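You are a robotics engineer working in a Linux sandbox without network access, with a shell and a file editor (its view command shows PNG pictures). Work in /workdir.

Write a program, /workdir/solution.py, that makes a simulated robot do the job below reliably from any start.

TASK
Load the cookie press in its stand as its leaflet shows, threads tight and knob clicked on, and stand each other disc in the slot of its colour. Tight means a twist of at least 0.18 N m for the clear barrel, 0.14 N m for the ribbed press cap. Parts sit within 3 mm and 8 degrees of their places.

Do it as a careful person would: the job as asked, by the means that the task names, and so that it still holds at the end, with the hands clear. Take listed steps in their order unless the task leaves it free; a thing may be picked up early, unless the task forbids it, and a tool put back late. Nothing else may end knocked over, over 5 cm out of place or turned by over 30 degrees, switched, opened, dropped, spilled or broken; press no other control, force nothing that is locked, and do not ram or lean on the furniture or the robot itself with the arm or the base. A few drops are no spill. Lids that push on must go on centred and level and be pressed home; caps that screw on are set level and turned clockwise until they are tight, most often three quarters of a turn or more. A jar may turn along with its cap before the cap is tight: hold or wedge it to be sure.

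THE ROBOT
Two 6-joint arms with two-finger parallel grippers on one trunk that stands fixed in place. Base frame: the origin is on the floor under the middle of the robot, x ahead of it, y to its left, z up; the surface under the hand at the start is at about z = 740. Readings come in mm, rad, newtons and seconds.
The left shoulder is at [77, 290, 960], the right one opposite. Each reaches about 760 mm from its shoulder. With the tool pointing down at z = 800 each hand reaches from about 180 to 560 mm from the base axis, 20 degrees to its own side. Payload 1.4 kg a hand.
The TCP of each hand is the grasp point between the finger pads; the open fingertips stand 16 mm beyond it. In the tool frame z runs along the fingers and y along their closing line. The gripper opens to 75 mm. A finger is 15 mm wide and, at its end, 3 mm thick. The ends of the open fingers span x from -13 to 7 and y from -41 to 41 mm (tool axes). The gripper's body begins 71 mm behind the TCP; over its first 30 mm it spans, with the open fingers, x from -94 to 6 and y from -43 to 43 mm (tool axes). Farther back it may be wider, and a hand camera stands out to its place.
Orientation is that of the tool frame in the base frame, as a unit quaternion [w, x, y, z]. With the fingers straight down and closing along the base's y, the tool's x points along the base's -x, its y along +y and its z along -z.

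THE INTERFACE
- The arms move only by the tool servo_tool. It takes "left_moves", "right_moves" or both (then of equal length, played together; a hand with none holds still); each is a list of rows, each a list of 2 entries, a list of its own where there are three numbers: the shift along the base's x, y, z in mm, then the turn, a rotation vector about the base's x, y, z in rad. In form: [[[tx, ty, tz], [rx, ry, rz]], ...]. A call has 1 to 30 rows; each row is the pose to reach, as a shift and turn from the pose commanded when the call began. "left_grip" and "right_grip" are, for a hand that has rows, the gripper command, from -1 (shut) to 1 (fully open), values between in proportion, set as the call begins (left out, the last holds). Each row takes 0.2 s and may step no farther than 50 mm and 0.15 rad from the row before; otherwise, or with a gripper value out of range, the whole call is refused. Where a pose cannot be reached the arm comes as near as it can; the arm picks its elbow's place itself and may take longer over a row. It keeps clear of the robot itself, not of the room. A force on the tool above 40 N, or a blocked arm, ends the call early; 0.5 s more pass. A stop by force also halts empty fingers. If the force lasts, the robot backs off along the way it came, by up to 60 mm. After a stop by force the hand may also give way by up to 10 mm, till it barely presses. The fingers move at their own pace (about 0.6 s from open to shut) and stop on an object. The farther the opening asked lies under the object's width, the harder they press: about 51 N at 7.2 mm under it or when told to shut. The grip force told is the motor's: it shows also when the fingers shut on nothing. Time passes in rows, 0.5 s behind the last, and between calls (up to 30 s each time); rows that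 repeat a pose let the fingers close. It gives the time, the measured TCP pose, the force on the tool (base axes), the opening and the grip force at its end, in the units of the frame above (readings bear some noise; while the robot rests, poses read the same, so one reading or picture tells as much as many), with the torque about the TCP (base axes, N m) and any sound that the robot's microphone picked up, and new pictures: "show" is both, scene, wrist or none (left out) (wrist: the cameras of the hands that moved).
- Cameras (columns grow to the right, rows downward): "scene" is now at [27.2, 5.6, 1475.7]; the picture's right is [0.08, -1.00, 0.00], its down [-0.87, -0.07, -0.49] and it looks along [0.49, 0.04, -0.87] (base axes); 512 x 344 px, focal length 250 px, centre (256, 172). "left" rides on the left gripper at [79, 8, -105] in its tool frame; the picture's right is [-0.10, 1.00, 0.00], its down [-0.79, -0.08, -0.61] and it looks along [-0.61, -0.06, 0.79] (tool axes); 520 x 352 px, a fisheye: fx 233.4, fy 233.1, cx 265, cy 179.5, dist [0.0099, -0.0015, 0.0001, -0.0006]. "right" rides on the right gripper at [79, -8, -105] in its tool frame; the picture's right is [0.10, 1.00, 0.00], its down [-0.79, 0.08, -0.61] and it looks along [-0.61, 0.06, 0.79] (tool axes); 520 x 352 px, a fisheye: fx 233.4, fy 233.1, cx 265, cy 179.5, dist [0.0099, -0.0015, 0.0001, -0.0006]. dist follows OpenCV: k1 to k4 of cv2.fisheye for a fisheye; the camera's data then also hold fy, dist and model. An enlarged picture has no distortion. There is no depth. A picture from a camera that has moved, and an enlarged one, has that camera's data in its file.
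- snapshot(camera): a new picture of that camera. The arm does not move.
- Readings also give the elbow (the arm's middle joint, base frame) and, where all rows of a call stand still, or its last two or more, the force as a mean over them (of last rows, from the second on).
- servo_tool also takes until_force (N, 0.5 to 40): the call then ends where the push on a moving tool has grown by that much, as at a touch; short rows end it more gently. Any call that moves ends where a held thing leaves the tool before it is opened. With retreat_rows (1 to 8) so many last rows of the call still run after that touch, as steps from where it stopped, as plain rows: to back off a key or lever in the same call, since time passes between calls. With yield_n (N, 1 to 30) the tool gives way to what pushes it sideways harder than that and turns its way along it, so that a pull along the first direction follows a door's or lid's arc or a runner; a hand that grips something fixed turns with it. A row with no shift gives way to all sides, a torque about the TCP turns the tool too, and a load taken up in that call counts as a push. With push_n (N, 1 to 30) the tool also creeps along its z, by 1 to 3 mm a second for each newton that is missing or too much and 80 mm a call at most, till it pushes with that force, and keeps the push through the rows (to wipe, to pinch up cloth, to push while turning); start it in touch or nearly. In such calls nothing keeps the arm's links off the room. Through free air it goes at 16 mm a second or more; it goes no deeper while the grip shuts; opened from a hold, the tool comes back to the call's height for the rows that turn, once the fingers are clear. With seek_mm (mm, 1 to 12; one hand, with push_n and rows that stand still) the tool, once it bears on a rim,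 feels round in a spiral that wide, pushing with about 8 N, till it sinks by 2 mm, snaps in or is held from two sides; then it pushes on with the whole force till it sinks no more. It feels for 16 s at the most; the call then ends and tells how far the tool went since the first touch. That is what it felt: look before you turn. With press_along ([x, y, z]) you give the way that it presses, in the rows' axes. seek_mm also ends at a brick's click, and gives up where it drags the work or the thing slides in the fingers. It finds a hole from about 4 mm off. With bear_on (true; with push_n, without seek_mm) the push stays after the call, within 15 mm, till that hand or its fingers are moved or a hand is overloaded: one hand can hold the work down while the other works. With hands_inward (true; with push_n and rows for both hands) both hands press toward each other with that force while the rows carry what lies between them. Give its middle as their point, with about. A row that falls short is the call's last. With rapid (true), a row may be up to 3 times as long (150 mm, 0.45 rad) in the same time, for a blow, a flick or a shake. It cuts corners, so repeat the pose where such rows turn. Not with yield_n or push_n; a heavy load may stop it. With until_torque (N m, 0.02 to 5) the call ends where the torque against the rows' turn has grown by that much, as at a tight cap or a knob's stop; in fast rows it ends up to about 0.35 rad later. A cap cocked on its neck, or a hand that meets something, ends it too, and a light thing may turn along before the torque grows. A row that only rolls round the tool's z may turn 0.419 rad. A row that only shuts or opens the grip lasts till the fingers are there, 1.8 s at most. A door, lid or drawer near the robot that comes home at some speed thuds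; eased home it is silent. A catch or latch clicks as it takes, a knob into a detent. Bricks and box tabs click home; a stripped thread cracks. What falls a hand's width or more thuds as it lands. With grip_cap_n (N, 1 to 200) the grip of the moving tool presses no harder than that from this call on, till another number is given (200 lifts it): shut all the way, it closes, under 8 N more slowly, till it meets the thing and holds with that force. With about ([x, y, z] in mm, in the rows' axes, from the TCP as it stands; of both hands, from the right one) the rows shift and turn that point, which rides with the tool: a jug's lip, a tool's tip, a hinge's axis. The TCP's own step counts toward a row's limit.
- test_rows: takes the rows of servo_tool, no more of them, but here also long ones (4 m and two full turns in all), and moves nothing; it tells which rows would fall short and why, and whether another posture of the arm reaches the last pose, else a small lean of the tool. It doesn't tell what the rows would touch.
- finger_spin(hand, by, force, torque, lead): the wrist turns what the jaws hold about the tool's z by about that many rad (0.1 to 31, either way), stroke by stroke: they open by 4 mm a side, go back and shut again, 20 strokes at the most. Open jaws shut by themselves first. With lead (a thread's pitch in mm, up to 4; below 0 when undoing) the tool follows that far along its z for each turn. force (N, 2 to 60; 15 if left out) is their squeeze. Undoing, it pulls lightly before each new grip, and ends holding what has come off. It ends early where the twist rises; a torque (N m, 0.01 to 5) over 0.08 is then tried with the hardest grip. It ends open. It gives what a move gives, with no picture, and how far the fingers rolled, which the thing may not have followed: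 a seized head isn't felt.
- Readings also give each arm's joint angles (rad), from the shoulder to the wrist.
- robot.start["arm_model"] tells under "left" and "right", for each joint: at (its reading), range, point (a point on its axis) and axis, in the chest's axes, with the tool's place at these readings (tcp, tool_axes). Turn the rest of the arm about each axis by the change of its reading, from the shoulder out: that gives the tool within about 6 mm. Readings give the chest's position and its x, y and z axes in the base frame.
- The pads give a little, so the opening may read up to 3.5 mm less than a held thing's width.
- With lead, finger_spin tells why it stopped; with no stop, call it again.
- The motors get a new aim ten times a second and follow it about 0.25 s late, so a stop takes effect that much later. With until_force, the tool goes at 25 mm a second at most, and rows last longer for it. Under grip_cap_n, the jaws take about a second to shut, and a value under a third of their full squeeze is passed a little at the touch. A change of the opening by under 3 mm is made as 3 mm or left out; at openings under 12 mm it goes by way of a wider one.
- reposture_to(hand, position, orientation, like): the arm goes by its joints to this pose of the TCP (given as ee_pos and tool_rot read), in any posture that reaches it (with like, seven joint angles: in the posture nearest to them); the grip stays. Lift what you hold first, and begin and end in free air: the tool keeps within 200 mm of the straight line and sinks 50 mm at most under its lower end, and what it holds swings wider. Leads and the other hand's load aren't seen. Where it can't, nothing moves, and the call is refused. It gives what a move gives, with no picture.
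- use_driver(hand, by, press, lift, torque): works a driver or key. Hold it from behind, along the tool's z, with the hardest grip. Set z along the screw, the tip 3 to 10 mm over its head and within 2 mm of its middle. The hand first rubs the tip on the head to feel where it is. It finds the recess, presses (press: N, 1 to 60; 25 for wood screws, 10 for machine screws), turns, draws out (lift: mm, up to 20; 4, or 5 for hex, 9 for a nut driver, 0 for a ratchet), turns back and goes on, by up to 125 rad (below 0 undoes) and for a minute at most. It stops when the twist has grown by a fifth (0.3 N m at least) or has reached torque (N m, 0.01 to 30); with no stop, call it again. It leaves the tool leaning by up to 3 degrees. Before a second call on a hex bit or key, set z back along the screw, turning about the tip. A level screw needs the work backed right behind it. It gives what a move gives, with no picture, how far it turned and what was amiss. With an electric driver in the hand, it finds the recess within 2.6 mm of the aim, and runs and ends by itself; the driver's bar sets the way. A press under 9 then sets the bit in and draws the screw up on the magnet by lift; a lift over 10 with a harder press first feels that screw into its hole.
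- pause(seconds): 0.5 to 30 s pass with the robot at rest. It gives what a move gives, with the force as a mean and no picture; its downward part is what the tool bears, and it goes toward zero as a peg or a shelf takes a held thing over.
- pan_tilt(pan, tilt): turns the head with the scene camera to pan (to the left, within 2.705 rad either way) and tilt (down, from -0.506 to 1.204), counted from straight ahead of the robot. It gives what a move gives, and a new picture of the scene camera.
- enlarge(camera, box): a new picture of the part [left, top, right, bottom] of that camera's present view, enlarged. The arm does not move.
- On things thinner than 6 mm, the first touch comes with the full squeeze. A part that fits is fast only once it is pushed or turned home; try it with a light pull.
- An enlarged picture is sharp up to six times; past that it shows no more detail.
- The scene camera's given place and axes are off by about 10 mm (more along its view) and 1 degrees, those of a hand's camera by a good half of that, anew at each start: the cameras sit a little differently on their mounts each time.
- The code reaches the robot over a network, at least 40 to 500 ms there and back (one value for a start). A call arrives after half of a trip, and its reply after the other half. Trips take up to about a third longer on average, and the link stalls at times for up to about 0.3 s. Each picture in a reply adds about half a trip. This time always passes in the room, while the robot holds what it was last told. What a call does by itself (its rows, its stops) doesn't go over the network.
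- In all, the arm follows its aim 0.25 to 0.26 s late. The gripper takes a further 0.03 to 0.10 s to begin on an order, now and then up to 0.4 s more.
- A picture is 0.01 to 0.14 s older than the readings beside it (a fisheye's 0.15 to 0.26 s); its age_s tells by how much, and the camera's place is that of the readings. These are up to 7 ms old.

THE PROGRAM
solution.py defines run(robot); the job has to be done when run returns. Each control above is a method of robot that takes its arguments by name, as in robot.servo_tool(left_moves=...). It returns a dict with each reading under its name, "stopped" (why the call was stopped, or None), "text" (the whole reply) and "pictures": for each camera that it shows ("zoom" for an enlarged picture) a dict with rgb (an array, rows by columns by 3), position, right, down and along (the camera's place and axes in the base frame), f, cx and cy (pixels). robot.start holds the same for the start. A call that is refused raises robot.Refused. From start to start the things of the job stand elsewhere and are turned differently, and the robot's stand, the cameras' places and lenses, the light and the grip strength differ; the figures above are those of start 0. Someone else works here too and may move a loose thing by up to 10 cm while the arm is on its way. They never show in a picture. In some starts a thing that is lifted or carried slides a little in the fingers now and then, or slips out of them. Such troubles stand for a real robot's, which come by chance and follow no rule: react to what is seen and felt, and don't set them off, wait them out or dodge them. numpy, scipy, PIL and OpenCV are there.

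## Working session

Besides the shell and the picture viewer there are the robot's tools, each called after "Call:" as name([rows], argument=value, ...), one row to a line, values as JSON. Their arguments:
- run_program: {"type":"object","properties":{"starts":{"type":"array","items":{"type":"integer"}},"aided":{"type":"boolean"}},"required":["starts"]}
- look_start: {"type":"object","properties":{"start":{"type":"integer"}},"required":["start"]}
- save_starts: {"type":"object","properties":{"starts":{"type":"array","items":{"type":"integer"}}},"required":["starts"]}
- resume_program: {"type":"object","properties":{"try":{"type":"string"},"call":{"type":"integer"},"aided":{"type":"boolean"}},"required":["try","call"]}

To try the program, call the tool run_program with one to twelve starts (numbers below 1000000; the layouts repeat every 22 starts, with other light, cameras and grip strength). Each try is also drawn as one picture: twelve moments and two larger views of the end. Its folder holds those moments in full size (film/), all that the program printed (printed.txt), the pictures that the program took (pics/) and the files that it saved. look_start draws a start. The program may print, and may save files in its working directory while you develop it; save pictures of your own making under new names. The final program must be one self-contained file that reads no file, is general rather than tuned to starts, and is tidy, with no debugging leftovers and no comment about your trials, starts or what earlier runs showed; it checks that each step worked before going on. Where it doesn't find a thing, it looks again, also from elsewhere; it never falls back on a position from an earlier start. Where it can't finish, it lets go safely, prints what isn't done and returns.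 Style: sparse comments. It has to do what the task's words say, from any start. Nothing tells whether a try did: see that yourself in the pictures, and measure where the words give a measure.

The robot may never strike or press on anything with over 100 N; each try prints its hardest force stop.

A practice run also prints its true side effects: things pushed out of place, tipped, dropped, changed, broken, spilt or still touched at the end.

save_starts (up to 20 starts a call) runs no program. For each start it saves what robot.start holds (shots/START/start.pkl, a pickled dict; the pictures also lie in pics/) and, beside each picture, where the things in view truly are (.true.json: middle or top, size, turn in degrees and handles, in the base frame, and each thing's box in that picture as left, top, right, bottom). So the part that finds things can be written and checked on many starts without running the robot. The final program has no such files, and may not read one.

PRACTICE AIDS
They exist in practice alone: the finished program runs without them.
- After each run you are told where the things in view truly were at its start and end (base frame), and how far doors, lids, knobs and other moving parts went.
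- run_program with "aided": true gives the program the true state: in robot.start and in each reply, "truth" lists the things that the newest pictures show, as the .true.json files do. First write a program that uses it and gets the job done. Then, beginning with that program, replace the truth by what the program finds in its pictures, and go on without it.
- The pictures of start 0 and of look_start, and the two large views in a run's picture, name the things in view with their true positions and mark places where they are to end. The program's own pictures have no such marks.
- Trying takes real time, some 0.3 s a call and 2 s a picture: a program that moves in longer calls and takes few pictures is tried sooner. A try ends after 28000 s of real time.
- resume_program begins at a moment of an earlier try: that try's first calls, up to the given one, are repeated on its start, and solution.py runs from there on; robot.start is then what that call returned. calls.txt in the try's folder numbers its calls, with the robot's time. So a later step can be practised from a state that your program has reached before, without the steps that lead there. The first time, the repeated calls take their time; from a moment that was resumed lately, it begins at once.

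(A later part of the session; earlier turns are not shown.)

```bash
cd /workdir && ls src dev runs | head -120 && wc -l src/*.py && cat src/job.py
```

```text
dev:
__pycache__
b1.py
b2.py
b3.py
backlash.py
brief.py
build.py
bundle.py
dahl.py
devjob.py
env
err.py
events.py
fing.py
fric.py
fric2.py
joints.py
kin0.py
lagfit.py
layouts.py
mont.py
path.py
pl0.py
reach.py
rec.py
rect.py
refit.py
slides.py
sol_drop.py
sol_main.py
sol_slip.py
sol_tamp.py
solution_045.py
standfit.py
stiff.py
sub.py
sv0.py
sv1.py
sv2.py
sv3.py
sv4.py
synth.py
t_absent.py
t_astray.py
t_astray3.py
t_astray_set.py
t_body.py
t_fallplan.py
t_fingers.py
t_first.py
t_load.py
t_map.py
t_one.py
t_plans.py
t_pocket.py
t_rim.py
t_seek.py
t_seek2.py
t_tone.py
t_x.py
t_zooms.py
tr.py
truth.py
truth_0.json
truth_1.json
truth_10.json
truth_11.json
truth_12.json
truth_13.json
truth_14.json
truth_15.json
truth_16.json
truth_17.json
truth_18.json
truth_19.json
truth_2.json
truth_20.json
truth_21.json
truth_3.json
truth_4.json
truth_5.json
truth_6.json
truth_7.json
truth_8.json
truth_9.json
tw.py
x0.py
x1.py

runs:
002_start1
003_start0
005_start0
006_start0
007_start15
007_start17
008_start16
008_start5
008_start7
009_start1
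009_start12
009_start14
009_start17
009_start2
009_start20
009_start21
009_start3
009_start4
009_start6
009_start8
009_start9
010_start15
011_start15
012_start15
013_start15
014_start15
015_start15
016_start15
017_start15
   355 src/arm.py
    51 src/cam.py
   231 src/fit.py
   661 src/job.py
    90 src/kin.py
   190 src/plan.py
   186 src/shape.py
   506 src/survey.py
   352 src/world.py
  2622 total
from plan import *
from contextlib import suppress
from itertools import product


PADS = np.array([0.0, 0.0, 10.0])


class Job:
    def __init__(self, robot):
        self.robot, self.belief = robot, Belief()
        self.world = World(self.belief)
        self.survey = Survey(robot, self.world)
        self.arms = [Arm(robot, side, self.belief) for side in ('left', 'right')]
        self.taken = None

    def note(self, *words, **things):
        pass

    # moving about

    def travel(self, arm, goal, opening=None):
        """Takes the arm to a pose, or to joint readings, around whatever stands in the way."""
        parking = goal.ndim == 1
        for other in self.arms:
            if other is not arm and not parking:
                self.park(other)
        arm.aim()
        points = self.world.obstacles(*(arm.load or ())[:1])
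        stops = route(arm, goal if parking else arm.joints(goal)[0], max(arm.width, opening or 0), points, arm.load)
        if stops is None:
            raise Trouble('no free way for the arm')
        arm.parked = False
        self.must(arm.swing(stops, grip=opening, hold=int(not parking)))

    def must(self, reply):
        if reply['stopped']:
            raise Trouble(reply['stopped'])
        return reply

    def park(self, arm):
        if not arm.parked:
            self.travel(arm, arm.aside)
            arm.parked = True

    def look_around(self):
        for arm in self.arms:
            self.park(arm)
        for pan in (0.0, 0.3, -0.3):
            self.survey.shoot(pan)
            if self.survey.read(*(arm.load[0] for arm in self.arms if arm.load)):
                self.note('survey', {p.name: p.T is not None and np.r_[p.centre(), np.degrees(np.arccos(p.T[2, 2].clip(-1, 1)))].round().astype(int).tolist() for p in self.world.parts.values() if not p.home and p not in self.world.pockets.values()})
                return
        raise Trouble('the stand is not in sight')

    def start(self):
        for arm in self.arms:
            found = arm.find_fingers()
            self.must(arm.swing([arm.aside]))
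            arm.parked = True
            if not (found or arm.find_fingers()):
                raise Trouble(f'the {arm.side} camera does not show its fingers')
        self.look_around()
        self.persist(self.calibrate)

    def calibrate(self, mishaps):
        """Each hand looks at the stand from two sides, which ties the arms and the head to it."""
        for arm in self.arms:
            for turn in (-40, 40):
                self.travel(arm, self.viewpoint(arm, turn + 8 * mishaps))
                view = arm.wide()
                self.see_stand(arm, view, radius=48 + 14 * mishaps)
            arm.palette = Palette(view, self.survey.palette)
        return self.survey.read()

    def viewpoint(self, arm, turn):
        target = apply(self.belief.stand(), DECK * UP)
        d = target - SH[arm.side]
        yaw = np.degrees(np.arctan2(d[1], d[0])) + turn
        poses = [pose(target - R @ (arm.mount[:3, 3] + reach * ry(0.2) @ arm.mount[:3, 2]), R)
                 for reach in (290, 340, 400, 470) for tilt in (0, 15, 30) for R in (hand(yaw, tilt), hand(yaw - turn / 2, tilt))]
        points = self.world.obstacles()
        costs = [pose_cost(arm, lifted(T, -35), 75, points, 35) + 0.15 * i for i, T in enumerate(poses)]
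        if not np.isfinite(min(costs)):
            raise Trouble('no place to look from')
        return poses[int(np.argmin(costs))]

    # looking with the hand

    def blocks(self, arm, *leave):
        held = placed(arm.tool() @ arm.load[1], arm.load[0].cover) if arm.load and arm.load[0] not in leave else []
        near = [s for p in self.world.parts.values() if p.T is not None and p not in leave
                and np.linalg.norm(p.centre() - arm.tool()[:3, 3]) < 260 for s in placed(p.T, p.cover)]
        return arm.blocks() + held + near

    def around(self, seat):
        return apply(self.belief.stand(), spokes(8) * (42 if seat[2, 2] > 0.5 else 55) + seat[:3, 3] * [1, 1, 0] + 28 * UP)

    def see_stand(self, arm, view, radius=None):
        """Finds the stand, with the parts that sit fast in it, and so learns the arm's errors too."""
        self.belief.loosen_stand(0.3, 0.15)
        fast = [p for p in self.world.parts.values() if p.home and p.name in ('nozzle ring', 'clear barrel', 'press cap')]
        shape = Group([(self.survey.stand_shape, pose())] + [(p.shape, p.seat) for p in fast])
        blocks = self.blocks(arm, *fast)
        guess, others = self.belief.stand(), []
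        for last in (False, True):
            prior, update = self.belief.sight(arm.camera, self.belief.stand, np.zeros((6, 6)))
            fix = search(shape, view, guess, prior, blocks, radius, others)
            others = [fix.T]
            self.note('stand', fix=fix, shape=shape, view=view, blocks=blocks, was=guess, prior=prior, arm=arm)
            if fix.support > 0.6 or last:
                break
            self.belief.touched(arm.side)
            self.belief.loosen_stand(2, 1)
        if fix.support < 0.4 or fix.count < 20:
            raise Trouble('the stand is not where it was')
        update(fix)
        view.T = arm.camera()
        self.world.settle()

    def see_part(self, arm, part, unsure=7.0):
        """Finds a resting part from close by. It is taken to rest flat unless a leaning pose fits clearly better."""
        def attempt(guess, lean):
            lies = abs(guess[2, 2]) < 0.5
            others = swivelled(guess, part.centre(guess), (-8, 8) if unsure > 3 and (len(part.likes) == 6 or lies) else ())
            if lies and part.name == 'clear barrel':
                prior = spread(unsure, lean / 4, lean / 4, unsure)
                return search(barrel_outline(), view, guess, prior, blocks, others=others, rough=True), lambda fix: fix.T
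            own = spread(unsure, 0.3 + lean / 4 + unsure / 10, lean, unsure)
            prior, update = self.belief.sight(arm.camera, lambda x: guess, own)
            return search(part.shape, view, guess, prior, blocks, others=others), update

        def merit(found):
            return found[0].support - 0.08 * part.astray * max(self.world.misfit(part, found[0].T) - 4, 0)

        view = arm.close_up(np.vstack([apply(part.T, part.body) + 2.5 * unsure * u for u in spokes(4)]))
        blocks, guesses, part.rivals = arm.blocks() + self.world.screens(part), [part.T] + part.rivals, []
        if part.astray and unsure > 5 and part.name != 'clear barrel':
            guesses += [T for score, T in self.survey.stray_poses(part, view, arm.palette, part.centre()) if score > 0.8]
        lean = 5.0 if part.name == 'dough log' else max(part.height / 60, 0.3)
        fix, update = flat = max((attempt(guess, lean) for guess in guesses), key=merit)
        if unsure > 3 and (part.astray or fix.support < 0.5):
            if part.name == 'piston':
                guesses += [pose(T[:3, 3], rot(a * np.cross(T[:3, 2], UP)) @ T[:3, :3]) for T in guesses for a in (0.25, 0.5)]
            leaning = max((attempt(guess, 11) for guess in guesses), key=merit)
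            self.note('leaning', merit(flat), merit(leaning), len(guesses))
            if merit(leaning) > max(merit(flat) + 0.14, 0.5):
                fix, update = leaning
        self.note(part.name, fix=fix, shape=part.shape, view=view, blocks=blocks, was=part.T, arm=arm)
        if fix.support <= 0.3:
            if part.name in HUES:
                part.astray = part.disowned = False
            raise Trouble(f'the {part.name} is not where it was')
        part.T = update(fix)
        self.world.track_rest()

    def see_spare(self, arm, part):
        """Finds a disc by the holder that it stands in, and makes sure of its colour."""
        world, guess = self.world, self.world.holder
        view = arm.close_up(apply(guess, box((-105, 105), (-42, 42), (0, 50))))
        blocks = self.blocks(arm)
        prior, update = self.belief.sight(arm.camera, lambda x: guess, spread(12, 1, 0.2, 4))
        fix = search(self.survey.holder_shape, view, guess, prior, blocks, 20, [guess @ pose((x, 0, 0)) for x in (-36, 36)])
        self.note('holder', fix=fix, shape=self.survey.holder_shape, view=view, blocks=blocks, was=guess, prior=prior, arm=arm)
        if fix.support < 0.4:
            raise Trouble('the holder is not where it was')
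        world.holder = update(fix)
        world.settle()
        view.T = arm.camera()
        hue = rim_hue(arm.palette, view, part.T)
        self.note('hue', hue)
        vivid = np.linalg.norm(hue) > 0.7
        if vivid and max(HUES, key=lambda name: hue @ HUES[name]) != part.name or part.astray and not vivid:
            inmates = list(world.pockets.values())
            for inmate in inmates:
                world.unseat(inmate)
            self.survey.fill_pockets(inmates, lambda T: rim_hue(arm.palette, view, T))
            part.astray = part.disowned = world.loose(part)
            raise Trouble(f'the {part.name} is not where it was')

    def examine(self, part):
        """Looks at a loose part from where nothing hides it, and tells the top of the lying barrel from its foot."""
        points, screens, looks = self.world.obstacles(), self.world.screens(part), []
        for arm, yaw, tilt in product(self.arms, range(-120, 121, 10), range(-12, 40, 12)):
            R = hand(yaw, tilt)
            sight = R @ ry(0.35) @ arm.mount[:3, 2]
            T = pose(part.centre() - R @ arm.mount[:3, 3] - 215 * sight, R)
            if not part.doubtful() or abs(sight @ part.T[:3, 2]) < 0.13:
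                looks.append((pose_cost(arm, T, 75, points, 10) + 8 * unseen(arm, T, part, screens) + (tilt / 20)**2, arm, T))
        cost, arm, T = min(looks, key=lambda look: look[0])
        if np.isfinite(cost):
            self.travel(arm, T, 75)
            self.see_part(arm, part)
        if np.isfinite(cost) and part.doubtful():
            score = uprightness(part, *(arm.close_up(apply(S, cylinder(24, -4, 12))) for S in (part.T, part.T @ part.flip)))
            self.note('ends', score, part.T[:3, 2])
            part.T = part.T @ part.flip if score < 0 else part.T
            part.ends_known, part.doubt = abs(score) >= part.doubt, max(part.doubt - 0.06, 0)
        part.examined = True

    def see_load(self, arm, view):
        """Finds how the part sits in the fingers."""
        part, H = arm.load
        T, blocks = arm.tool() @ H, arm.blocks()
        both = np.kron(np.eye(2), arm.tool()[:3, :3])
        tight = both @ np.diag(np.array([0.7, 0.4, 0.7, *np.radians([0.5, 0.8, 0.5])])**2) @ both.T
        fix = refine(part.shape, [view], T, tight, blocks, (2, 1.2, 0.8, 0.5, 0.5), plain=True)
        for drop, margin in ((0, 1.08), (9, 1.2), (18, 1.2)):
            S = lifted(T, -drop)
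            free = search(part.shape, view, S, spread(3, 3, 3, 5), blocks, plain=True,
                          others=swivelled(S, S[:3, 3], (-6, 6) if len(part.likes) == 6 else ()))
            if free.count > margin * fix.count + 2:
                self.note('slid', drop, fix.count, free.count)
                fix = free
        self.note('held ' + part.name, fix=fix, shape=part.shape, view=view, blocks=blocks, was=T)
        if fix.support > 0.35:
            arm.load = part, inv(arm.tool()) @ fix.T

    def inspect(self, arm, part, put_there=True):
        """Whether the part is down in the seat that it was last carried to."""
        slot = part.slot
        seat, part.seat = seat_of(self.world, part, slot)[0], None
        part.T = self.belief.stand() @ seat
        view = arm.close_up(np.vstack([apply(part.T, part.body), self.around(seat)]))
        self.see_stand(arm, view)
        T, part.T = self.belief.stand() @ seat, None
        blocks = arm.blocks() + placed(self.belief.stand(), self.survey.stand_shape.solids)
        blocks += [s for p in self.world.parts.values() if p.seat is not None for s in placed(p.T, p.shape.solids)]
        fix = search(part.shape, view, T, spread(1.5, 4, 4, 3), blocks)
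        self.note('seated ' + part.name, fix=fix, shape=part.shape, view=view, blocks=blocks, was=T, arm=arm)
        found, high = fix.T, fix.support > (0.3 if part.name == 'nozzle ring' else 0.5) and between(T, fix.T)[2] > 2.8
        if part.name == 'tree disc':
            found = disc_on_ring(arm.palette, view, T, arm.blocks())
            there = found is not None
            high = there and between(T, found)[2] > 13
            self.note('on ring', there and (inv(T) @ found)[:3, 2:])
        elif part.name in HUES:
            there = suits(part.name, rim_hue(arm.palette, view, T)) and (put_there or fix.support > 0.45)
        elif part.name == 'dough log':
            top = apply(T, np.vstack([spokes(16) * r + 50 * UP for r in (5, 10, 14)]))
            there = put_there or hue_of(arm.palette, view, top, 0)[0] > 0.3
        else:
            there = fix.support > (0.3 if put_there else 0.5)
        if there:
            part.seat = inv(self.belief.stand()) @ found if high else seat
            part.home = not high and slot is None and part.name not in FASTENED
            if part.name in HUES:
                self.world.lodgers[self.world.slots[part.name] if slot is None else slot] = part
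        part.astray |= not there
        self.world.settle()
        return there and not high

    def hunt(self, part):
        """Looks with the hands for a part that the head doesn't see: in its seat, and all around."""
        part.astray = part.disowned = True
        for arm, turn in product(self.arms, (-40, 40)):
< truncated lines 388-489 >
...ad = arm.tool() @ H, False, None
        if not hold_still:
            self.must(arm.relax())
        self.must(arm.grip(opening_for(grip), grip_cap_n=200))
        self.must(arm.go(lifted(arm.tool(), max(rise, rise_over(part, part.T, arm.tool()))), hold=1))
        self.belief.touched(arm.side)

    def set_down(self, option, T):
        arm, part = option.arm, option.arm.load[0]

        def tool(h):
            return lifted(T @ option.like @ inv(arm.load[1]), h)

        self.travel(arm, tool(25))
        self.see_load(arm, arm.close_up(apply(arm.tool() @ arm.load[1], part.body)))
        self.must(arm.go(tool(7), hold=1))
        if between(tool(7), arm.tool())[2] < 5:
            self.must(arm.go(tool(-3), step=3, hold=1, free=False))
        self.note('set down', between(tool(0), arm.tool()))
        self.let_go(arm, option.grip, 20)
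        part.T = pose((part.centre() - part.centre(T)) * [1, 1, 0]) @ T

    def insert(self, option, slot):
        """Brings the held part into its seat, as far as it goes with a push. False if it doesn't go in."""
        arm, part = option.arm, option.arm.load[0]
        seat, entry = seat_of(self.world, part, slot)
        short = SHORT.get(part.name, 0)

        def tool(h):
            return lifted(self.belief.stand() @ seat @ option.like @ inv(arm.load[1]), h)

        def look():
            view = arm.close_up(np.vstack([self.around(seat), apply(arm.tool() @ arm.load[1], part.body)]))
            if option.grip.kind != 'faces':
                self.see_load(arm, view)
            self.see_stand(arm, view)

        def gap():
            return apply(arm.tool(), foot())[2] - apply(tool(0), foot())[2]

        def foot():
            body = apply(arm.tool() @ arm.load[1], part.body)
            return apply(inv(arm.tool()), body[body[:, 2] < body[:, 2].min() + 3].mean(0))

        self.travel(arm, tool(entry + 28))
        look()
        for shift in np.vstack([np.zeros((2, 3)), 1.3 * spokes(3), 2.2 * spokes(5, 1)]):
            self.must(arm.go(arm.poised(tool(entry), 8), step=7, hold=2))
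            if gap() > entry + 16:
                return False
            look()
            arm.trim(foot(), apply(tool(entry), foot()) + shift, 0.5, 6, dipping=True)
            self.note('poised', between(tool(entry), arm.tool()))
            self.must(arm.dip(foot(), apply(tool(entry), foot())[2] - (3 if entry - short < 3 else 8)))
            self.note('dipped', between(tool(entry), arm.tool()), arm.reply[arm.side + '_force'])
            self.belief.touched(arm.side)
            if entry - short < 3 or gap() < entry - (3.6 if part.name in TWIST else 2.2):
                break
            self.must(arm.go(tool(entry + 24)))
        else:
            return False
        if part.name == 'tree disc':
            look()
            arm.trim(foot(), apply(tool(short), foot()), 0.4, 8)
            self.note('trimmed', between(tool(short), arm.tool()), arm.reply[arm.side + '_force'])
        else:
            self.must(arm.go(tool(short), step=6, hold=1, free=False))
            self.note('down', between(tool(short), arm.tool()), arm.reply[arm.side + '_force'], sounds(arm.reply))
        if part.name not in SHORT:
            self.must(arm.follow([arm.joints(tool(max(gap() - 3, 0)))[0]] * 2, press=(0, 3), hold=2))
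            self.note('pressed', between(tool(short), arm.tool()), arm.reply[arm.side + '_force'], sounds(arm.reply))
        part.seat = seat
        return True

    def click(self, option, part):
        """Pushes the knob on, harder and harder, till it is heard to snap or bears more than a loose one could."""
        arm = option.arm
        q = arm.joints(self.belief.stand() @ part.seat @ option.like @ inv(arm.load[1]))[0]
        for force in (6, 11, 15, 18, 22, 26, 31):
            reply = arm.follow([q] * 2, press=(force - 3, force), hold=2)
            self.note('pressed', force, between(arm.tool_at(q), arm.tool()), arm.reply[arm.side + '_force'], sounds(reply), reply['stopped'])
            if 'snap' in reply['text']:
                return True
        return reply[arm.side + '_force'][2] > 27

    def twist(self, arm, axis, wanted):
        """Winds the wrist up against the thread; whether it bore this twist over the joints' friction."""
        before, start = arm.tool(), arm.aim()
        about = apply(arm.read @ inv(before), axis)
        for angle in np.arange(0.05, 0.24, 0.02):
            reply = self.must(arm.send([pose(about, rot(-angle * arm.to_read(UP))) @ pose(-about) @ start] * 3))
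            lever = (arm.tool()[:3, 3] - axis) / 1000
            torque = (reply[arm.side + '_wrist_torque'] + np.cross(lever, reply[arm.side + '_force']))[2] - 0.12
            self.note('twist', angle, torque, between(before, arm.tool()))
            if torque >= wanted:
                return True
        return False

    def screw(self, option, part, degrees):
        """Turns the part stroke by stroke, clockwise or, below zero, back. True if it came tight."""
        arm, grip, H = option.arm, option.grip, option.arm.load[1]
        T = self.belief.stand() @ part.seat @ option.like
        first, last = stroke_range(arm, grip, lifted(T, 11), self.world.obstacles(part))[::int(np.sign(degrees))]
        self.note('strokes', first, last)

        def state():
            now = inv(T) @ arm.tool() @ H
            return np.degrees(np.arctan2(now[1, 0], now[0, 0])) * T[2, 2], now[2, 3] * T[2, 2], np.hypot(*now[:2, 3])

        def turn(to, step, h):
            angles = np.linspace(state()[0], to, int(abs(to - state()[0]) / step) + 2)[1:]
            return [arm.joints(lifted(S @ inv(H), h))[0] for S in swivelled(T, T[:3, 3], angles)]

        turned, height = 0, state()[1]
        for _ in range(40):
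            start, h, _ = state()
            reply = arm.follow(turn(last, 6.5, h), **(dict(press=4, until_torque=0.25) if degrees > 0 else {}))
            self.note('stroke', between(T, arm.tool() @ H), reply['stopped'], 100 * np.array(reply[arm.side + '_wrist_torque']), reply[arm.side + '_force'], sounds(reply))
            if degrees > 0 and not turned and (state()[1] > 8.5 or state()[2] > 6.5):
                self.lift(arm)
                raise Trouble(f'the {part.name} rides on the rim')
            tight = degrees > 0 and reply['stopped'] and self.twist(arm, T[:3, 3], TWIST[part.name] + 0.18)
            turned += abs(state()[0] - start)
            if tight or turned > abs(degrees):
                return bool(tight)
            if abs(state()[0] - last) < 15:
                arm.send([fk(arm.side, arm.q)[0]] * 2, grip=opening_for(grip) - 6, grip_cap_n=200)
                H = inv(grip.G)
                arm.load = part, H
                self.must(arm.follow(turn(first, 7.8, max(height - np.sign(degrees) * PITCH * turned / 360, 0))))
                arm.grip(0, grip_cap_n=part.force)
            if not grip.holds(arm.width):
                break
        return False

    def fasten(self, option):
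        """Screws or clicks the part that is held in its seat, lets it go and checks on it."""
        arm, part = option.arm, option.arm.load[0]
        fast = self.screw(option, part, 1350) if part.name in TWIST else part.name != 'palm knob' or self.click(option, part)
        if part.name in TWIST and not fast and option.grip.holds(arm.width):
            self.lift(arm)
            if part.name == 'clear barrel':
                arm.load, part.ends_known = (part, arm.load[1] @ part.flip), True
                self.taken.grip = min(part.grips, key=lambda g: np.abs(g.G - part.flip @ option.grip.G).max())
            raise Trouble(f'the thread of the {part.name} does not take')
        self.let_go(arm, option.grip, 20, part.name in SHORT)
        if not self.inspect(arm, part):
            part.cocked = part.name in TWIST and part.seat is not None
            raise Trouble(f'the {part.name} is not down in its seat')
        if not fast:
            raise Trouble(f'the {part.name} is not fast')
        part.home = part.slot is None

    # the job

    def back_off(self, arm):
        arm.go(lifted(arm.tool(), 25), hold=3, free=False)

    def recover(self):
        """Gets the hands clear after a mishap, and finds out afresh where everything is."""
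        for arm in self.arms:
            part = arm.load and arm.load[0]
            if part and part.seat is not None:
                self.let_go(arm, self.taken.grip, 20)
            elif not arm.parked:
                self.back_off(arm)
            if arm.load and not self.taken.grip.holds(arm.width):
                seat = self.belief.stand() @ seat_of(self.world, part, part.slot)[0]
                near = part.sent and np.linalg.norm(between(seat, arm.tool() @ arm.load[1])[:2]) < 60
                arm.load, part.astray = None, True
                arm.grip(75, grip_cap_n=200)
                if near:
                    self.inspect(arm, part, put_there=False)
        self.world.settle()
        self.look_around()

    def carry(self, part, aside):
        """Takes a part one stage nearer to its place, or aside. True if it was carried anywhere."""
        arm = next((a for a in self.arms if a.load), None)
        if arm is None and part.T is None:
            return self.hunt(part)
        if arm is None and self.world.loose(part) and not part.examined and (part.astray or part.doubtful()):
            self.examine(part)
        if arm is None and not aside and part.name in STACK and (others := in_the_way(self.world, self.arms, part)):
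            return self.place(others[0], aside=True)
        move = plan_move(self.world, self.arms, part, arm and {(arm, self.taken.grip): self.taken}, aside)
        if not np.isfinite(move.cost):
            raise Trouble(f'no way to take the {part.name} to its place')
        self.note('plan', part.name, move.take.arm.side, move.take.grip.kind, move.take.grip.tilt, move.take.cost, move.leave.cost,
                  move.slot, None if move.spot is None else move.spot[:3, 2:])
        if arm is None and not self.grasp(part, move.take):
            return False
        part.slot, part.sent = move.slot, move.spot is None
        if part.name in FASTENED and part.seat is not None:
            part.seat = seat_of(self.world, part)[0]
            if not part.cocked:
                return self.fasten(move.take)
            self.screw(move.take, part, -1000)
            part.cocked = False
        if arm is None:
            self.lift(move.take.arm)
        if move.spot is not None:
            self.set_down(move.leave, move.spot)
        elif self.insert(move.leave, move.slot):
            self.fasten(move.leave)
        else:
            self.back_off(move.leave.arm)
            if part.name in STACK:
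                self.carry(part, aside=True)
            raise Trouble(f'the {part.name} does not go in')
        return True

    def persist(self, step):
        """Repeats a step till it tells that it is done, and recovers after each mishap."""
        mishaps, shaken = 0, False
        for _ in range(24):
            try:
                if shaken:
                    self.recover()
                shaken = False
                if step(mishaps):
                    return
            except (Trouble, self.robot.Refused) as why:
                self.note('TROUBLE', why)
                mishaps, shaken = mishaps + 1, True
                if mishaps > 5:
                    raise
        raise Trouble('the work does not get on')

    def place(self, part, aside=False):
        def step(mishaps):
            self.save(part.name)
            part.astray |= mishaps > 1
            return part.home or aside and part in self.world.lodgers.values() or self.carry(part, aside) and aside

        self.persist(step)

    def free_spares(self):
        """Spare discs that the press would hem in are taken out beforehand, and wait in the slots of others."""
        world = self.world
        hindered = {p: hindrance(world, self.arms, p) for p in world.pockets.values()}
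        for spare in sorted(hindered, key=hindered.get, reverse=True):
            if hindered[spare] > (2 if other_slots(world, spare) else 8):
                self.place(spare, aside=True)
                if spare.astray and spare.seat is None and plan_move(world, self.arms, spare, aside=True).slot is not None:
                    self.place(spare, aside=True)

    def urgency(self, spare):
        """First go the discs that need a free slot on their way, then those that wait in the slot of another."""
        move = Move({}, {}) if spare.T is None else plan_move(self.world, self.arms, spare)
        return np.isfinite(move.cost) * (1 + 2 * (move.slot is not None) + (spare.seat is not None))

    def work(self):
        world = self.world
        spares = [world.parts[name] for name in HUES]
        for part in map(world.parts.get, STACK):
            if part.name == 'clear barrel' and not part.home:
                self.free_spares()
            self.place(part)
        while spares := [p for p in spares if not p.home]:
            self.place(max((p for p in spares if world.slots[p.name] not in world.lodgers), key=self.urgency))
        for arm in self.arms:
            self.park(arm)

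    def put_down(self, arm):
        """Leaves the held part on the table, however it lies in the fingers."""
        part, H = arm.load
        points, poses = self.world.obstacles(), []
        for spot, yaw, tilt in product(free_spots(self.world, self.arms, part, 50), range(-90, 91, 30), (0, 20, 40)):
            R = hand(yaw, tilt)
            body = apply(pose(R=R) @ H, part.body)
            poses.append(pose(spot - [*body.mean(0)[:2], min(body[:, 2].min(), -20) - 12], R))
        self.travel(arm, min(poses, key=lambda T: pose_cost(arm, T, 75, points, 30)))
        arm.go(lifted(arm.tool(), -14), step=4, free=False)

    def give_up(self):
        """Puts down what is held and takes the hands away."""
        for arm in self.arms:
            with suppress(Exception):
                if arm.load and arm.load[0].seat is None and self.taken.grip.holds(arm.width):
                    self.carry(arm.load[0], aside=True)
            with suppress(Exception):
                if arm.load and arm.load[0].seat is None and self.taken.grip.holds(arm.width):
                    self.put_down(arm)
                if arm.load:
                    self.let_go(arm, self.taken.grip, 30)
            with suppress(Exception):
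                if not arm.parked:
                    self.back_off(arm)
                self.park(arm)


def run(robot):
    job = Job(robot)
    try:
        job.start()
        job.work()
    except Exception as why:
        job.give_up()
        print(f'Stopped: {why}. Not done:', ', '.join(p.name for p in job.world.parts.values() if not p.home) or 'nothing')


def sounds(reply):
    return [l for l in reply['text'].split('\n') if not l.startswith(('left', 'right', 'time', 'chest', 'head pan', 'stopped'))]
```

```bash
cd /workdir && sed -n 258,365p src/job.py
```

```text
            if part.sent:
                self.inspect(arm, part, put_there=False)
            if part.T is None:
                self.survey.seek(part, [arm.wide()], arm.close_up, arm.palette)
            if part.T is not None:
                return
        part.disowned, part.hunts = False, part.hunts + 1
        raise Trouble(f'the {part.name} is not in sight')

    # taking and leaving

    def touch_down(self, arm, tool, middle, look):
        """Sets the fingertips down beside a disc that lies flat."""
        for again in range(4):
            if again:
                self.must(arm.go(lifted(tool(), 24)))
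            self.must(arm.go(arm.poised(tool(), 10), step=7, hold=2))
            look(1.5)
            arm.trim(middle, apply(tool(), middle), 0.7, 6, dipping=True)
            self.must(arm.dip(middle, apply(tool(), middle)[2] - 3))
            self.belief.touched(arm.side)
            off = apply(arm.tool(), middle) - apply(tool(), middle)
            self.note('touched', off, arm.reply[arm.side + '_force'])
            if np.linalg.norm(off[:2]) < 2 + 0.5 * again and off[2] < 1.5 + 0.3 * again:
                return

    def grasp(self, part, option):
        """Shuts the fingers on a resting part; gives up early if it lies otherwise than the plan took it to."""
        arm, grip = option.arm, option.grip

        def tool():
            return part.T @ option.like @ grip.G

        def look(unsure):
            if unseen(arm, arm.tool(), part, self.world.screens(part)) < 0.6:
                self.see_part(arm, part, unsure)
            elif unsure > 3:
                with suppress(Trouble):
                    self.see_stand(arm, arm.wide())

        planned, rise = tool(), rise_over(part, part.T, tool())
        blind = unseen(arm, lifted(planned, rise), part, self.world.screens(part)) > 0.4
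        if blind and self.world.loose(part) and not part.examined:
            self.examine(part)
            return False
        self.travel(arm, lifted(planned, rise), opening_for(grip))
        if part.seat is not None:
            self.see_stand(arm, arm.close_up(self.around(part.seat)))
        elif part in self.world.pockets.values():
            self.see_spare(arm, part)
        else:
            look(3.5 if part.examined else 7.0)
        if np.linalg.norm(between(planned, tool()) * [1, 1, 1, 80, 80, 80]) > 16:
            return False
        grip.failures += part.astray
        thin = part.height < 5 and grip.kind == 'above' and (part.seat is None or part.name == 'tree disc')
        if thin and part.seat is None and part.T[2, 2]**2 > 0.99 and not self.world.on_rest(part):
            self.touch_down(arm, tool, apply(inv(grip.G), 1.5 * UP), look)
        else:
            self.must(arm.go(lifted(tool(), rise - 16), step=9, hold=1))
            arm.trim(PADS, apply(tool(), PADS), 2, 3)
            self.must(arm.go(tool(), step=7, hold=2))
            if thin:
                look(1.0)
            for again in range(4):
                if again and between(tool(), arm.tool())[2] > 9:
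                    grip.failures += 1
                    raise Trouble(f'the hand does not get down to the {part.name}')
                if abs(between(tool(), arm.tool())[2]) > (0.9 if thin else 2):
                    self.must(arm.go(lifted(tool(), 12), hold=1))
                    self.must(arm.go(tool(), step=5, hold=2))
            arm.relax()
            arm.trim(PADS, apply(tool(), PADS), 1.2, 4)
        self.note('at grasp', between(tool(), arm.tool()))
        arm.grip(0, grip_cap_n=part.force)
        self.note('gripped', arm.width, arm.reply[arm.side + '_grasp_force'], between(tool(), arm.tool()))
        if not grip.holds(arm.width):
            arm.grip(opening_for(grip), grip_cap_n=200)
            part.disowned = True
            if part in self.world.pockets.values():
                self.world.unseat(part)
            raise Trouble(f'the fingers missed the {part.name}')
        grip.failures = 0
        centre = pose(grip.G[:3, 3] * [0, 0, 1] if grip.kind != 'faces' else grip.G[:3, 3])
        wanted = inv(grip.G) @ centre
        off = between(wanted, inv(arm.tool()) @ part.T @ option.like @ centre) * [1, 0, 1, 0, 1, 0]
        arm.load, self.taken = (part, nudge(wanted, off) @ inv(centre)), option
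        return True

    def lift(self, arm):
        part, H = arm.load
        rise = rise_over(part, arm.tool() @ H, arm.tool())
        if part.seat is not None:
            rise = max(rise, seat_of(self.world, part)[1] + 10)
        self.world.unseat(part)
        self.belief.touched(arm.side)
        self.must(arm.go(lifted(arm.tool(), 8), lifted(arm.tool(), rise + 4), step=14))

    def let_go(self, arm, grip, rise, hold_still=False):
        part, H = arm.load
        part.T, part.examined, arm.load = arm.tool() @ H, False, None
        if not hold_still:
            self.must(arm.relax())
        self.must(arm.grip(opening_for(grip), grip_cap_n=200))
        self.must(arm.go(lifted(arm.tool(), max(rise, rise_over(part, part.T, arm.tool()))), hold=1))
        self.belief.touched(arm.side)

    def set_down(self, option, T):
```

```bash
cd /workdir && cat src/world.py
```

```text
from arm import *
from functools import lru_cache


def shell(r, z0, z1, gap=7.0):
    """Points over the side and top of an upright cylinder."""
    rings = [(r, z) for z in np.linspace(z0, z1, int((z1 - z0) / gap) + 2)] + [(a, z1) for a in np.arange(0, r - 3, gap)]
    return np.vstack([spokes(int(6.3 * a / gap) + 1) * a + z * UP for a, z in rings])


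def lattice(low, high, gap):
    axes = [np.linspace(a, b, int(np.ceil((b - a) / gap)) + 1) for a, b in zip(low, high)]
    return np.stack(np.meshgrid(*axes), -1).reshape(-1, 3)


def level(T):
    return pose([*T[:2, 3], TABLE], rz(np.arctan2(T[1, 0], T[0, 0])))


FACE = np.array([(x, z) for z in np.arange(15.35, -8, -0.5)
                 for x in np.arange(4.75, np.interp(z, [-34, 1, 15.6], [-49, -21.3, -6]), -0.5)])


TILTS = (0, 8, 16, 24, 32, 38, 44, 48, 52, -12)
STEEP = (57, 62, -21, -30, -38, -46, -54, -62)
ACROSS = (-90, -75, 75, 90)


class Grip:
    """A way to hold a part: the tool's pose in the part's frame, and the width between the pads."""

    def __init__(self, G, width, tilt, kind, risk=0.0):
        self.G, self.width, self.tilt, self.kind = G, width, tilt, kind
        self.cost, self.failures = (min(abs(tilt), 90 - abs(tilt)) / 40)**2 + risk, 0

    def moved(self, T):
        other = copy(self)
        other.G = T @ self.G
        return other

    def holds(self, opening):
        return max(self.width - 4.5, 1) < opening < self.width + 3


def from_above(width, low, high, tilts=TILTS, yaw=0, risk=0.0):
    """The pads hold an upright part between two heights, their lowest corner at low."""
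    grips = []
    for tilt in tilts:
        R = hand(0, tilt)
        P = FACE[:, :1] * R[:, 0] + FACE[:, 1:] * R[:, 2]
        z = low + 0.25 - P[:, 2].min()
        touching = P[P[:, 2] + z <= min(high, low + 9)]
        grips.append(Grip(pose(R=rz(np.radians(yaw))) @ pose([-touching[:, 0].mean(), 0, z], R), width, tilt, 'above', risk))
    return grips


def from_side(width, z, tilts, pad=(-0.5, 0, 11), risk=2.5):
    """A point of the pads lies on the part's axis at height z."""
    return [Grip(pose(z * UP - hand(0, tilt) @ pad, hand(0, tilt)), width, tilt, 'side', risk) for tilt in tilts]


def by_faces(depth):
    return Grip(pose([24 - depth + 15.6, 0, 1.5], np.array([[0, 0, -1], [-1, 0, 0], [0, 1, 0]])), 3.0, 0, 'faces')


class Part:
    """rests gives the height of the part's middle for each lean, in degrees, at which it can rest."""

    def __init__(self, name, shape, cover, rests, force, turns=24, either_way=False):
        self.name, self.shape, self.rests, self.force, self.either_way = name, shape, rests, force, either_way
        self.radius, _, self.height = np.max(cover, axis=0)
        self.points = np.vstack([shell(*c) for c in cover])
        self.body = np.vstack([spokes(12) * r * 1.02 + z * UP for r, *ends in cover for z in ends])
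        self.planes = solid(self.body)
        self.cover = [drum(r + 1, a, b) for r, a, b in cover]
        self.flip = pose(self.height * UP, rx(np.pi))
        self.likes = [pose(R=rz(2 * np.pi * k / turns)) for k in range(turns)]
        if either_way:
            self.likes += [S @ self.flip for S in self.likes]
        self.T = self.seat = self.slot = None
        self.grips, self.rivals, self.doubt, self.hunts, self.tampings = [], [], 0.12, 0, 0
        self.home = self.sent = self.astray = self.cocked = self.examined = self.ends_known = self.disowned = False

    def centre(self, T=None):
        return apply(self.T if T is None else T, self.height / 2 * UP)

    def doubtful(self):
        """Whether this is the barrel lying on its side, with its top not yet told from its foot."""
        return self.name == 'clear barrel' and self.T is not None and abs(self.T[2, 2]) < 0.5 and not self.ends_known

    def found_at(self, T):
        same = self.T is not None and T is not None and np.linalg.norm(self.centre() - self.centre(T)) < 15
        self.ends_known &= same and abs(T[:3, 2] @ self.T[:3, 2]) > 0.9
        self.T = T @ self.flip if self.ends_known and T[:3, 2] @ self.T[:3, 2] < 0 else T
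        self.examined = False

    def resting(self, lean, yaw=0):
        T = pose(R=rz(np.radians(yaw)) @ ry(np.radians(lean))) @ pose(-self.height / 2 * UP)
        return pose(self.rests.get(lean, -apply(T, self.body)[:, 2].min()) * UP) @ T


SPARES = {'star disc': WARM, 'heart disc': BLUE, 'fish disc': COOL, 'shell disc': WARM}


def make_parts():
    def any_side(width, low, high, middle):
        return from_above(width, low, high) + from_above(width, low, high, STEEP, risk=2.5) + from_side(width, middle, ACROSS)

    ring = Part('nozzle ring', ring_shape(), [(32, 0, 21)], {0: 10.5, 90: 28.3, 180: 10.5}, 25, 6)
    ring.grips = from_above(56.5, 10.5, 21, yaw=30) + from_above(65, 10.5, 21, (44, 48, 52, -38, -46), risk=4)
    ring.grips += from_side(65, 10.5, ACROSS)
    tree = Part('tree disc', disc_shape(GREEN), [(24, 0, 3)], {0: 1.5}, 12)
    tree.grips = from_above(48, 0.3, 3)
    barrel = Part('clear barrel', barrel_shape(), [(24, 0, 95)], {0: 47.5, 90: 24}, 40)
    barrel.grips = from_above(48, 74, 95) + from_side(48, 66, (-62, -54, -46, 46, 54, 62), (-1, 0, 8), 0)
    barrel.grips += from_side(48, 50, ACROSS)
    dough = Part('dough log', dough_shape(), [(19.5, 0, 50)], {0: 25, 90: 19.5}, 4, either_way=True)
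    dough.grips = any_side(39, 38, 47, 25)
    piston = Part('piston', piston_shape(), [(20, 0, 7), (6, 7, 67), (4, 67, 78)], {0: 39, 103: 12.7}, 25)
    piston.grips = from_above(12, 53, 67) + from_side(12, 55, (-62, -54, 54, 60, 66)) + from_side(12, 40, ACROSS)
    cap = Part('press cap', cap_shape(), [(29, 0, 17)], {0: 8.5, 90: 29, 180: 8.5}, 40)
    cap.grips = any_side(58, 3, 15, 8)
    knob = Part('palm knob', knob_shape(), [(11.6, 0, 14), (19, 14, 24), (9, 24, 28)], {0: 14, 63: 16.8, 90: 19, 180: 14}, 40)
    knob.grips = any_side(38, 12.5, 23.4, 18.5)
    for part, grips in ((ring, ring.grips), (barrel, barrel.grips), (cap, cap.grips), (knob, any_side(38, 3.5, 14, 9.5))):
        part.grips = part.grips + [g.moved(part.flip) for g in grips if abs(g.tilt) < 70]
    spares = [Part(name, disc_shape(colour), [(24, 0, 3)], {0: 1.5, 90: 24}, 15, 48, True) for name, colour in SPARES.items()]
    for spare in spares:
        spare.grips = [by_faces(13)] + from_side(48, 1.5, (-90, -75, -60, -52, -45, -38, 38, 45, 52, 60, 75), risk=0.7)
        spare.grips += from_above(48, 0.3, 3, (0, 16, 32, 38, 44), risk=1.5)
    return {p.name: p for p in (ring, tree, barrel, dough, piston, cap, knob, *spares)}


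def box(x, y, z):
    return np.array([(a, b, c) for a in x for b in y for c in z], float)


class Hull:
    """Convex pieces, for quick distances to points."""

    def __init__(self, pieces):
        planes = [solid(p) for p in pieces]
        self.planes, self.first = np.vstack(planes), np.cumsum([0] + [len(p) for p in planes[:-1]])
        self.corners = np.vstack(pieces)

    def distance(self, P):
        return np.maximum.reduceat(P @ self.planes[:, :3].T + self.planes[:, 3], self.first, axis=1).min(initial=99)


@lru_cache(None)
def hand_hull(width, side):
    sections = [(15.6, -6, 3), (1, -21.5, 5), (-11, -31, 7), (-34, -49, 15.5), (-71, -90, 30)]
    pieces = [np.vstack([box((back, 5), (k * width / 2, k * (width / 2 + thick)), (z,)) for z, back, thick in pair])
              for k in (-1, 1) for pair in (sections[:2], sections[1:4], sections[3:])]
    y = 8 if side == 'left' else -8
    camera = apply(pose((79, y, -105), ry(-0.66)), box((-16, 16), (-16, 16), (-29, 2)))
    return Hull(pieces + [box((-100, 12), (-52, 52), (-135, -65)), box((-85, -3), (-42, 42), (-205, -135)),
                          camera, box((0, 85), (y / 2 - 13, y / 2 + 13), (-140, -104))])


POCKETS = 36.0 * np.arange(4) - 54


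def standing(x, z):
    """A disc on its rim with its middle at x and height z, facing along x."""
    return pose([x - 1.5, 0, z], ry(np.pi / 2))


def pocket(k):
    return standing(POCKETS[k], 29)


class World:
    """Where everything is, as far as it is known."""

    def __init__(self, belief):
        self.belief, self.parts = belief, make_parts()
        self.fixtures = {'robot': np.vstack([lattice((160, -430, 760), (160, 430, 895), 15),
                                             lattice((0, -430, 895), (160, 430, 895), 20)])}
        self.stand_points = np.vstack([lattice((-140, -48, DECK), (140, 48, DECK), 8),
                                       spokes(36) * 36 + SOCKET + 8 * UP])
        self.holder = self.table = self.rest = None
        self.slots, self.lodgers, self.pockets = {}, {}, {}

    def settle(self):
        """Parts that sit in the stand or the holder go along with it."""
        for part in self.parts.values():
            if part.seat is not None:
                part.T = self.belief.stand() @ part.seat
        for k, part in self.pockets.items():
            part.T = self.holder @ pocket(k)

    def loose(self, part):
        return part.seat is None and part not in self.pockets.values()

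    def track_rest(self):
        """The disc rest is known by the tree disc that lies on it."""
        disc = self.parts['tree disc']
        if disc.T is not None and disc.seat is None and abs(disc.T[2, 3] - TABLE - 18) < (1.5 if disc.astray else 5):
            self.rest = level(disc.T)

    def on_rest(self, part):
        return self.rest is not None and part.T is not None and np.linalg.norm(part.centre() - apply(self.rest, 19.5 * UP)) < 14

    def ground(self, P, margin=0):
        """The height of what lies under these points: the stand, the holder, the disc rest or the table."""
        height = np.full(len(P), TABLE)
        for T, half, top in ((self.rest, (8, 8), 18), (self.holder, (72, 32), 18), (self.belief.stand(), (140, 48), DECK)):
            if T is not None:
                height[(np.abs(apply(inv(T), P)[:, :2]) < np.add(half, margin)).all(1)] = TABLE + top
        return height

    def misfit(self, part, T):
        """How far a part at T would be sunk into the ground, or hang over it."""
        P = apply(T, np.vstack([part.body, part.points]))
        return max((self.ground(P, -4) - P[:, 2]).max(), (P[:, 2] - self.ground(P, 4)).min(), 0)

    def unseat(self, part):
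        part.T = part.seat = None
        self.lodgers, self.pockets = ({k: p for k, p in places.items() if p is not part}
                                      for places in (self.lodgers, self.pockets))

    def obstacles(self, *leave):
        """Points on all but these parts, and but the surface that a stray one of them lies on."""
        tops = apply(self.belief.stand(), self.stand_points)
        if self.holder is not None:
            tops = np.vstack([tops, apply(self.holder, lattice((-72, -32, 18), (72, 32, 18), 8))])
        for p in leave:
            if p.astray and p.T is not None and self.loose(p):
                low = apply(p.T, p.body)[:, 2].min()
                tops = tops[(np.linalg.norm(tops - p.centre(), axis=1) > 55) | (tops[:, 2] > low + 4)]
        parts = [apply(p.T, p.points) for p in self.parts.values() if p.T is not None and p not in leave]
        return np.vstack([*self.fixtures.values(), tops, *parts])

    def screens(self, part):
        """The solids that may hide a part from a hand's camera."""
        solids = placed(self.belief.stand(), [prism(rectangle(140, 48), 0, DECK - 2.5)])
        if self.holder is not None:
            solids += placed(self.holder, [prism(rectangle(72, 32), 0, 15.5)])
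        return solids + [s for p in self.parts.values() if p.T is not None and p is not part
                         and np.linalg.norm(p.centre() - part.centre()) < 200 for s in placed(p.T, p.cover)]


# the robot keeps the gripper's housing in front of or above this edge of its trunk
TRUNK = np.array([170, 0, 925])
HOUSING = np.vstack([lattice((-95, y, -135), (5, y, -66), 35) for y in (-61, 61)])


def clearance(side, q, T, width, points, load=None):
    """Room between the obstacles and an arm whose tool is at T. load is a held part with its pose in the tool."""
    hull = hand_hull(int(width), side)
    near = points[np.abs(points - apply(T, (-20, 0, -60))).max(1) < 260]
    P = apply(inv(T), near)
    heights = apply(T, hull.corners)[:, 2] - TABLE
    room = [hull.distance(P[np.abs(P - (0, 0, -95)).max(1) < 150]), heights[hull.corners[:, 2] < -20].min()]
    if heights.min() < -0.6:
        return heights.min()
    read, joints, _ = fk(side, q)
    room.append(((apply(read, HOUSING) - TRUNK) * [1, 0, 1] + [0, abs(read[1, 3]) - 520, 0]).max(1).min())
    for centre in (joints[3], joints[4], 0.7 * joints[3] + 0.3 * joints[2]):
        room.append(np.linalg.norm(near - centre, axis=1).min(initial=199) - 48)
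    if load is not None:
        part, H = load
        P = apply(inv(H), P)
        P = P[np.abs(P).max(1) < 140]
        room += [(P @ part.planes[:, :3].T + part.planes[:, 3]).max(1).min(initial=99),
                 apply(T @ H, part.body)[:, 2].min() - TABLE]
    return min(room)


def strain(q, spare):
    """How awkward a posture is; infinite if it can't be taken."""
    margin = np.minimum(q - LOW, HIGH - q).min()
    if spare < 1 or margin < 0.04:
        return np.inf
    stretch = (max(55 - spare, 0) / 25)**2 + (max(9 - spare, 0) / 4)**2
    return stretch + (max(0.2 - margin, 0) / 0.12)**2 + 0.25 * q[5]**2 + 0.8 * q[4]**2


def opening_for(grip):
    return float(np.clip(grip.width + 19, 27, 75))


def pose_cost(arm, T, width, points, rise, limit=np.inf):
    """The cost of having the tool at T and of coming down to it from rise above."""
    if T[2, 2] > -0.35:
        return np.inf
    stops = [(S, *arm.joints(S, rough=True)) for S in (T, pose(rise * UP) @ T)]
    cost = max(strain(q, spare + 5 * i) for i, (_, q, spare) in enumerate(stops)) + 3 * T[2, 1]**2
    if cost >= limit:
        return np.inf
    room = min(clearance(arm.side, q, S, width, points) for S, q, _ in stops)
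    return np.inf if room < 2.5 else cost + (max(13 - room, 0) / 5)**2


def unseen(arm, tool, part, screens):
    """The share of a resting part that the hand's camera can't see."""
    return hidden(apply(part.T, part.body), (tool @ arm.mount)[:3, 3], screens).mean()


def raised(arm, T, z):
    """Joint readings for the tool at height z or higher over T, drawn toward the shoulder where it must be."""
    inward = (SH[arm.side] - T[:3, 3]) * [1, 1, 0]
    for back in (0, 30, 60, 100, 150, 200):
        q, spare = arm.joints(pose(max(z - T[2, 3], 0) * UP + back * inward / np.linalg.norm(inward)) @ T, rough=True)
        q = np.clip(q, LOW + 0.04, HIGH - 0.04)
        if spare > 12:
            break
    return q


WAYS = np.vstack([UP, spokes(8), (spokes(8) + UP) * 0.7])


def route(arm, goal, width, points, load=None):
    """Joint stops that bring the arm to the goal clear of everything, or None."""
    def place(q):
        return arm.tool_at(q, rough=True)

    def room(q):
        return clearance(arm.side, q, place(q), width, points, load)

    def way_out(q):
        stops = [q]
        while room(stops[-1]) < 26 and len(stops) < 9:
            steps = [np.clip(arm.joints(pose(12 * d) @ place(stops[-1]), rough=True)[0], LOW + 0.02, HIGH - 0.02) for d in WAYS]
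            stops.append(max(steps, key=room))
        return stops

    def free(stops, wanted, slope):
        fine = [q for a, b in zip(stops, stops[1:]) for q in np.linspace(a, b, int(np.abs(b - a).max() / 0.04) + 2)[1:]]
        spots = np.array([place(q)[:3, 3] for q in fine])
        needs = np.minimum(wanted, np.minimum(*(r - 1 + slope * np.linalg.norm(spots - T[:3, 3], axis=1) for r, T in ends)))
        return all(room(fine[i]) >= needs[i] for i in np.argsort(np.arange(len(fine)) % 4, kind='stable'))

    def links(first, last):
        yield []
        for z in (830, 860, 895, 935, 980, 1030):
            a, b, middle = (raised(arm, place(q), z) for q in (first, last, (first + last) / 2))
            yield from ([middle], [a], [b], [a, b], [a, middle, b])
        rng = np.random.default_rng(0)
        for _ in range(40):
            a, b = (raised(arm, T, T[2, 3] + rng.uniform(0, 90)) for T in map(place, (first, last)))
            yield [a, np.clip((a + b) / 2 + [0, -0.5, 0, 0, 0, 0] + rng.normal(0, 0.25, 6), LOW + 0.1, HIGH - 0.1), b]

    ends = [(room(q), place(q)) for q in (arm.q, goal)]
    for escape, wanted, slope in ((False, 22, 0.2), (True, 22, 0.12), (True, 11, 0.03)):
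        out, back = (way_out(q) if escape else [q] for q in (arm.q, goal))
        for via in links(out[-1], back[-1]):
            if free(out + via + back[::-1], wanted, slope):
                return out[1:] + via + back[::-1]
    return None
```

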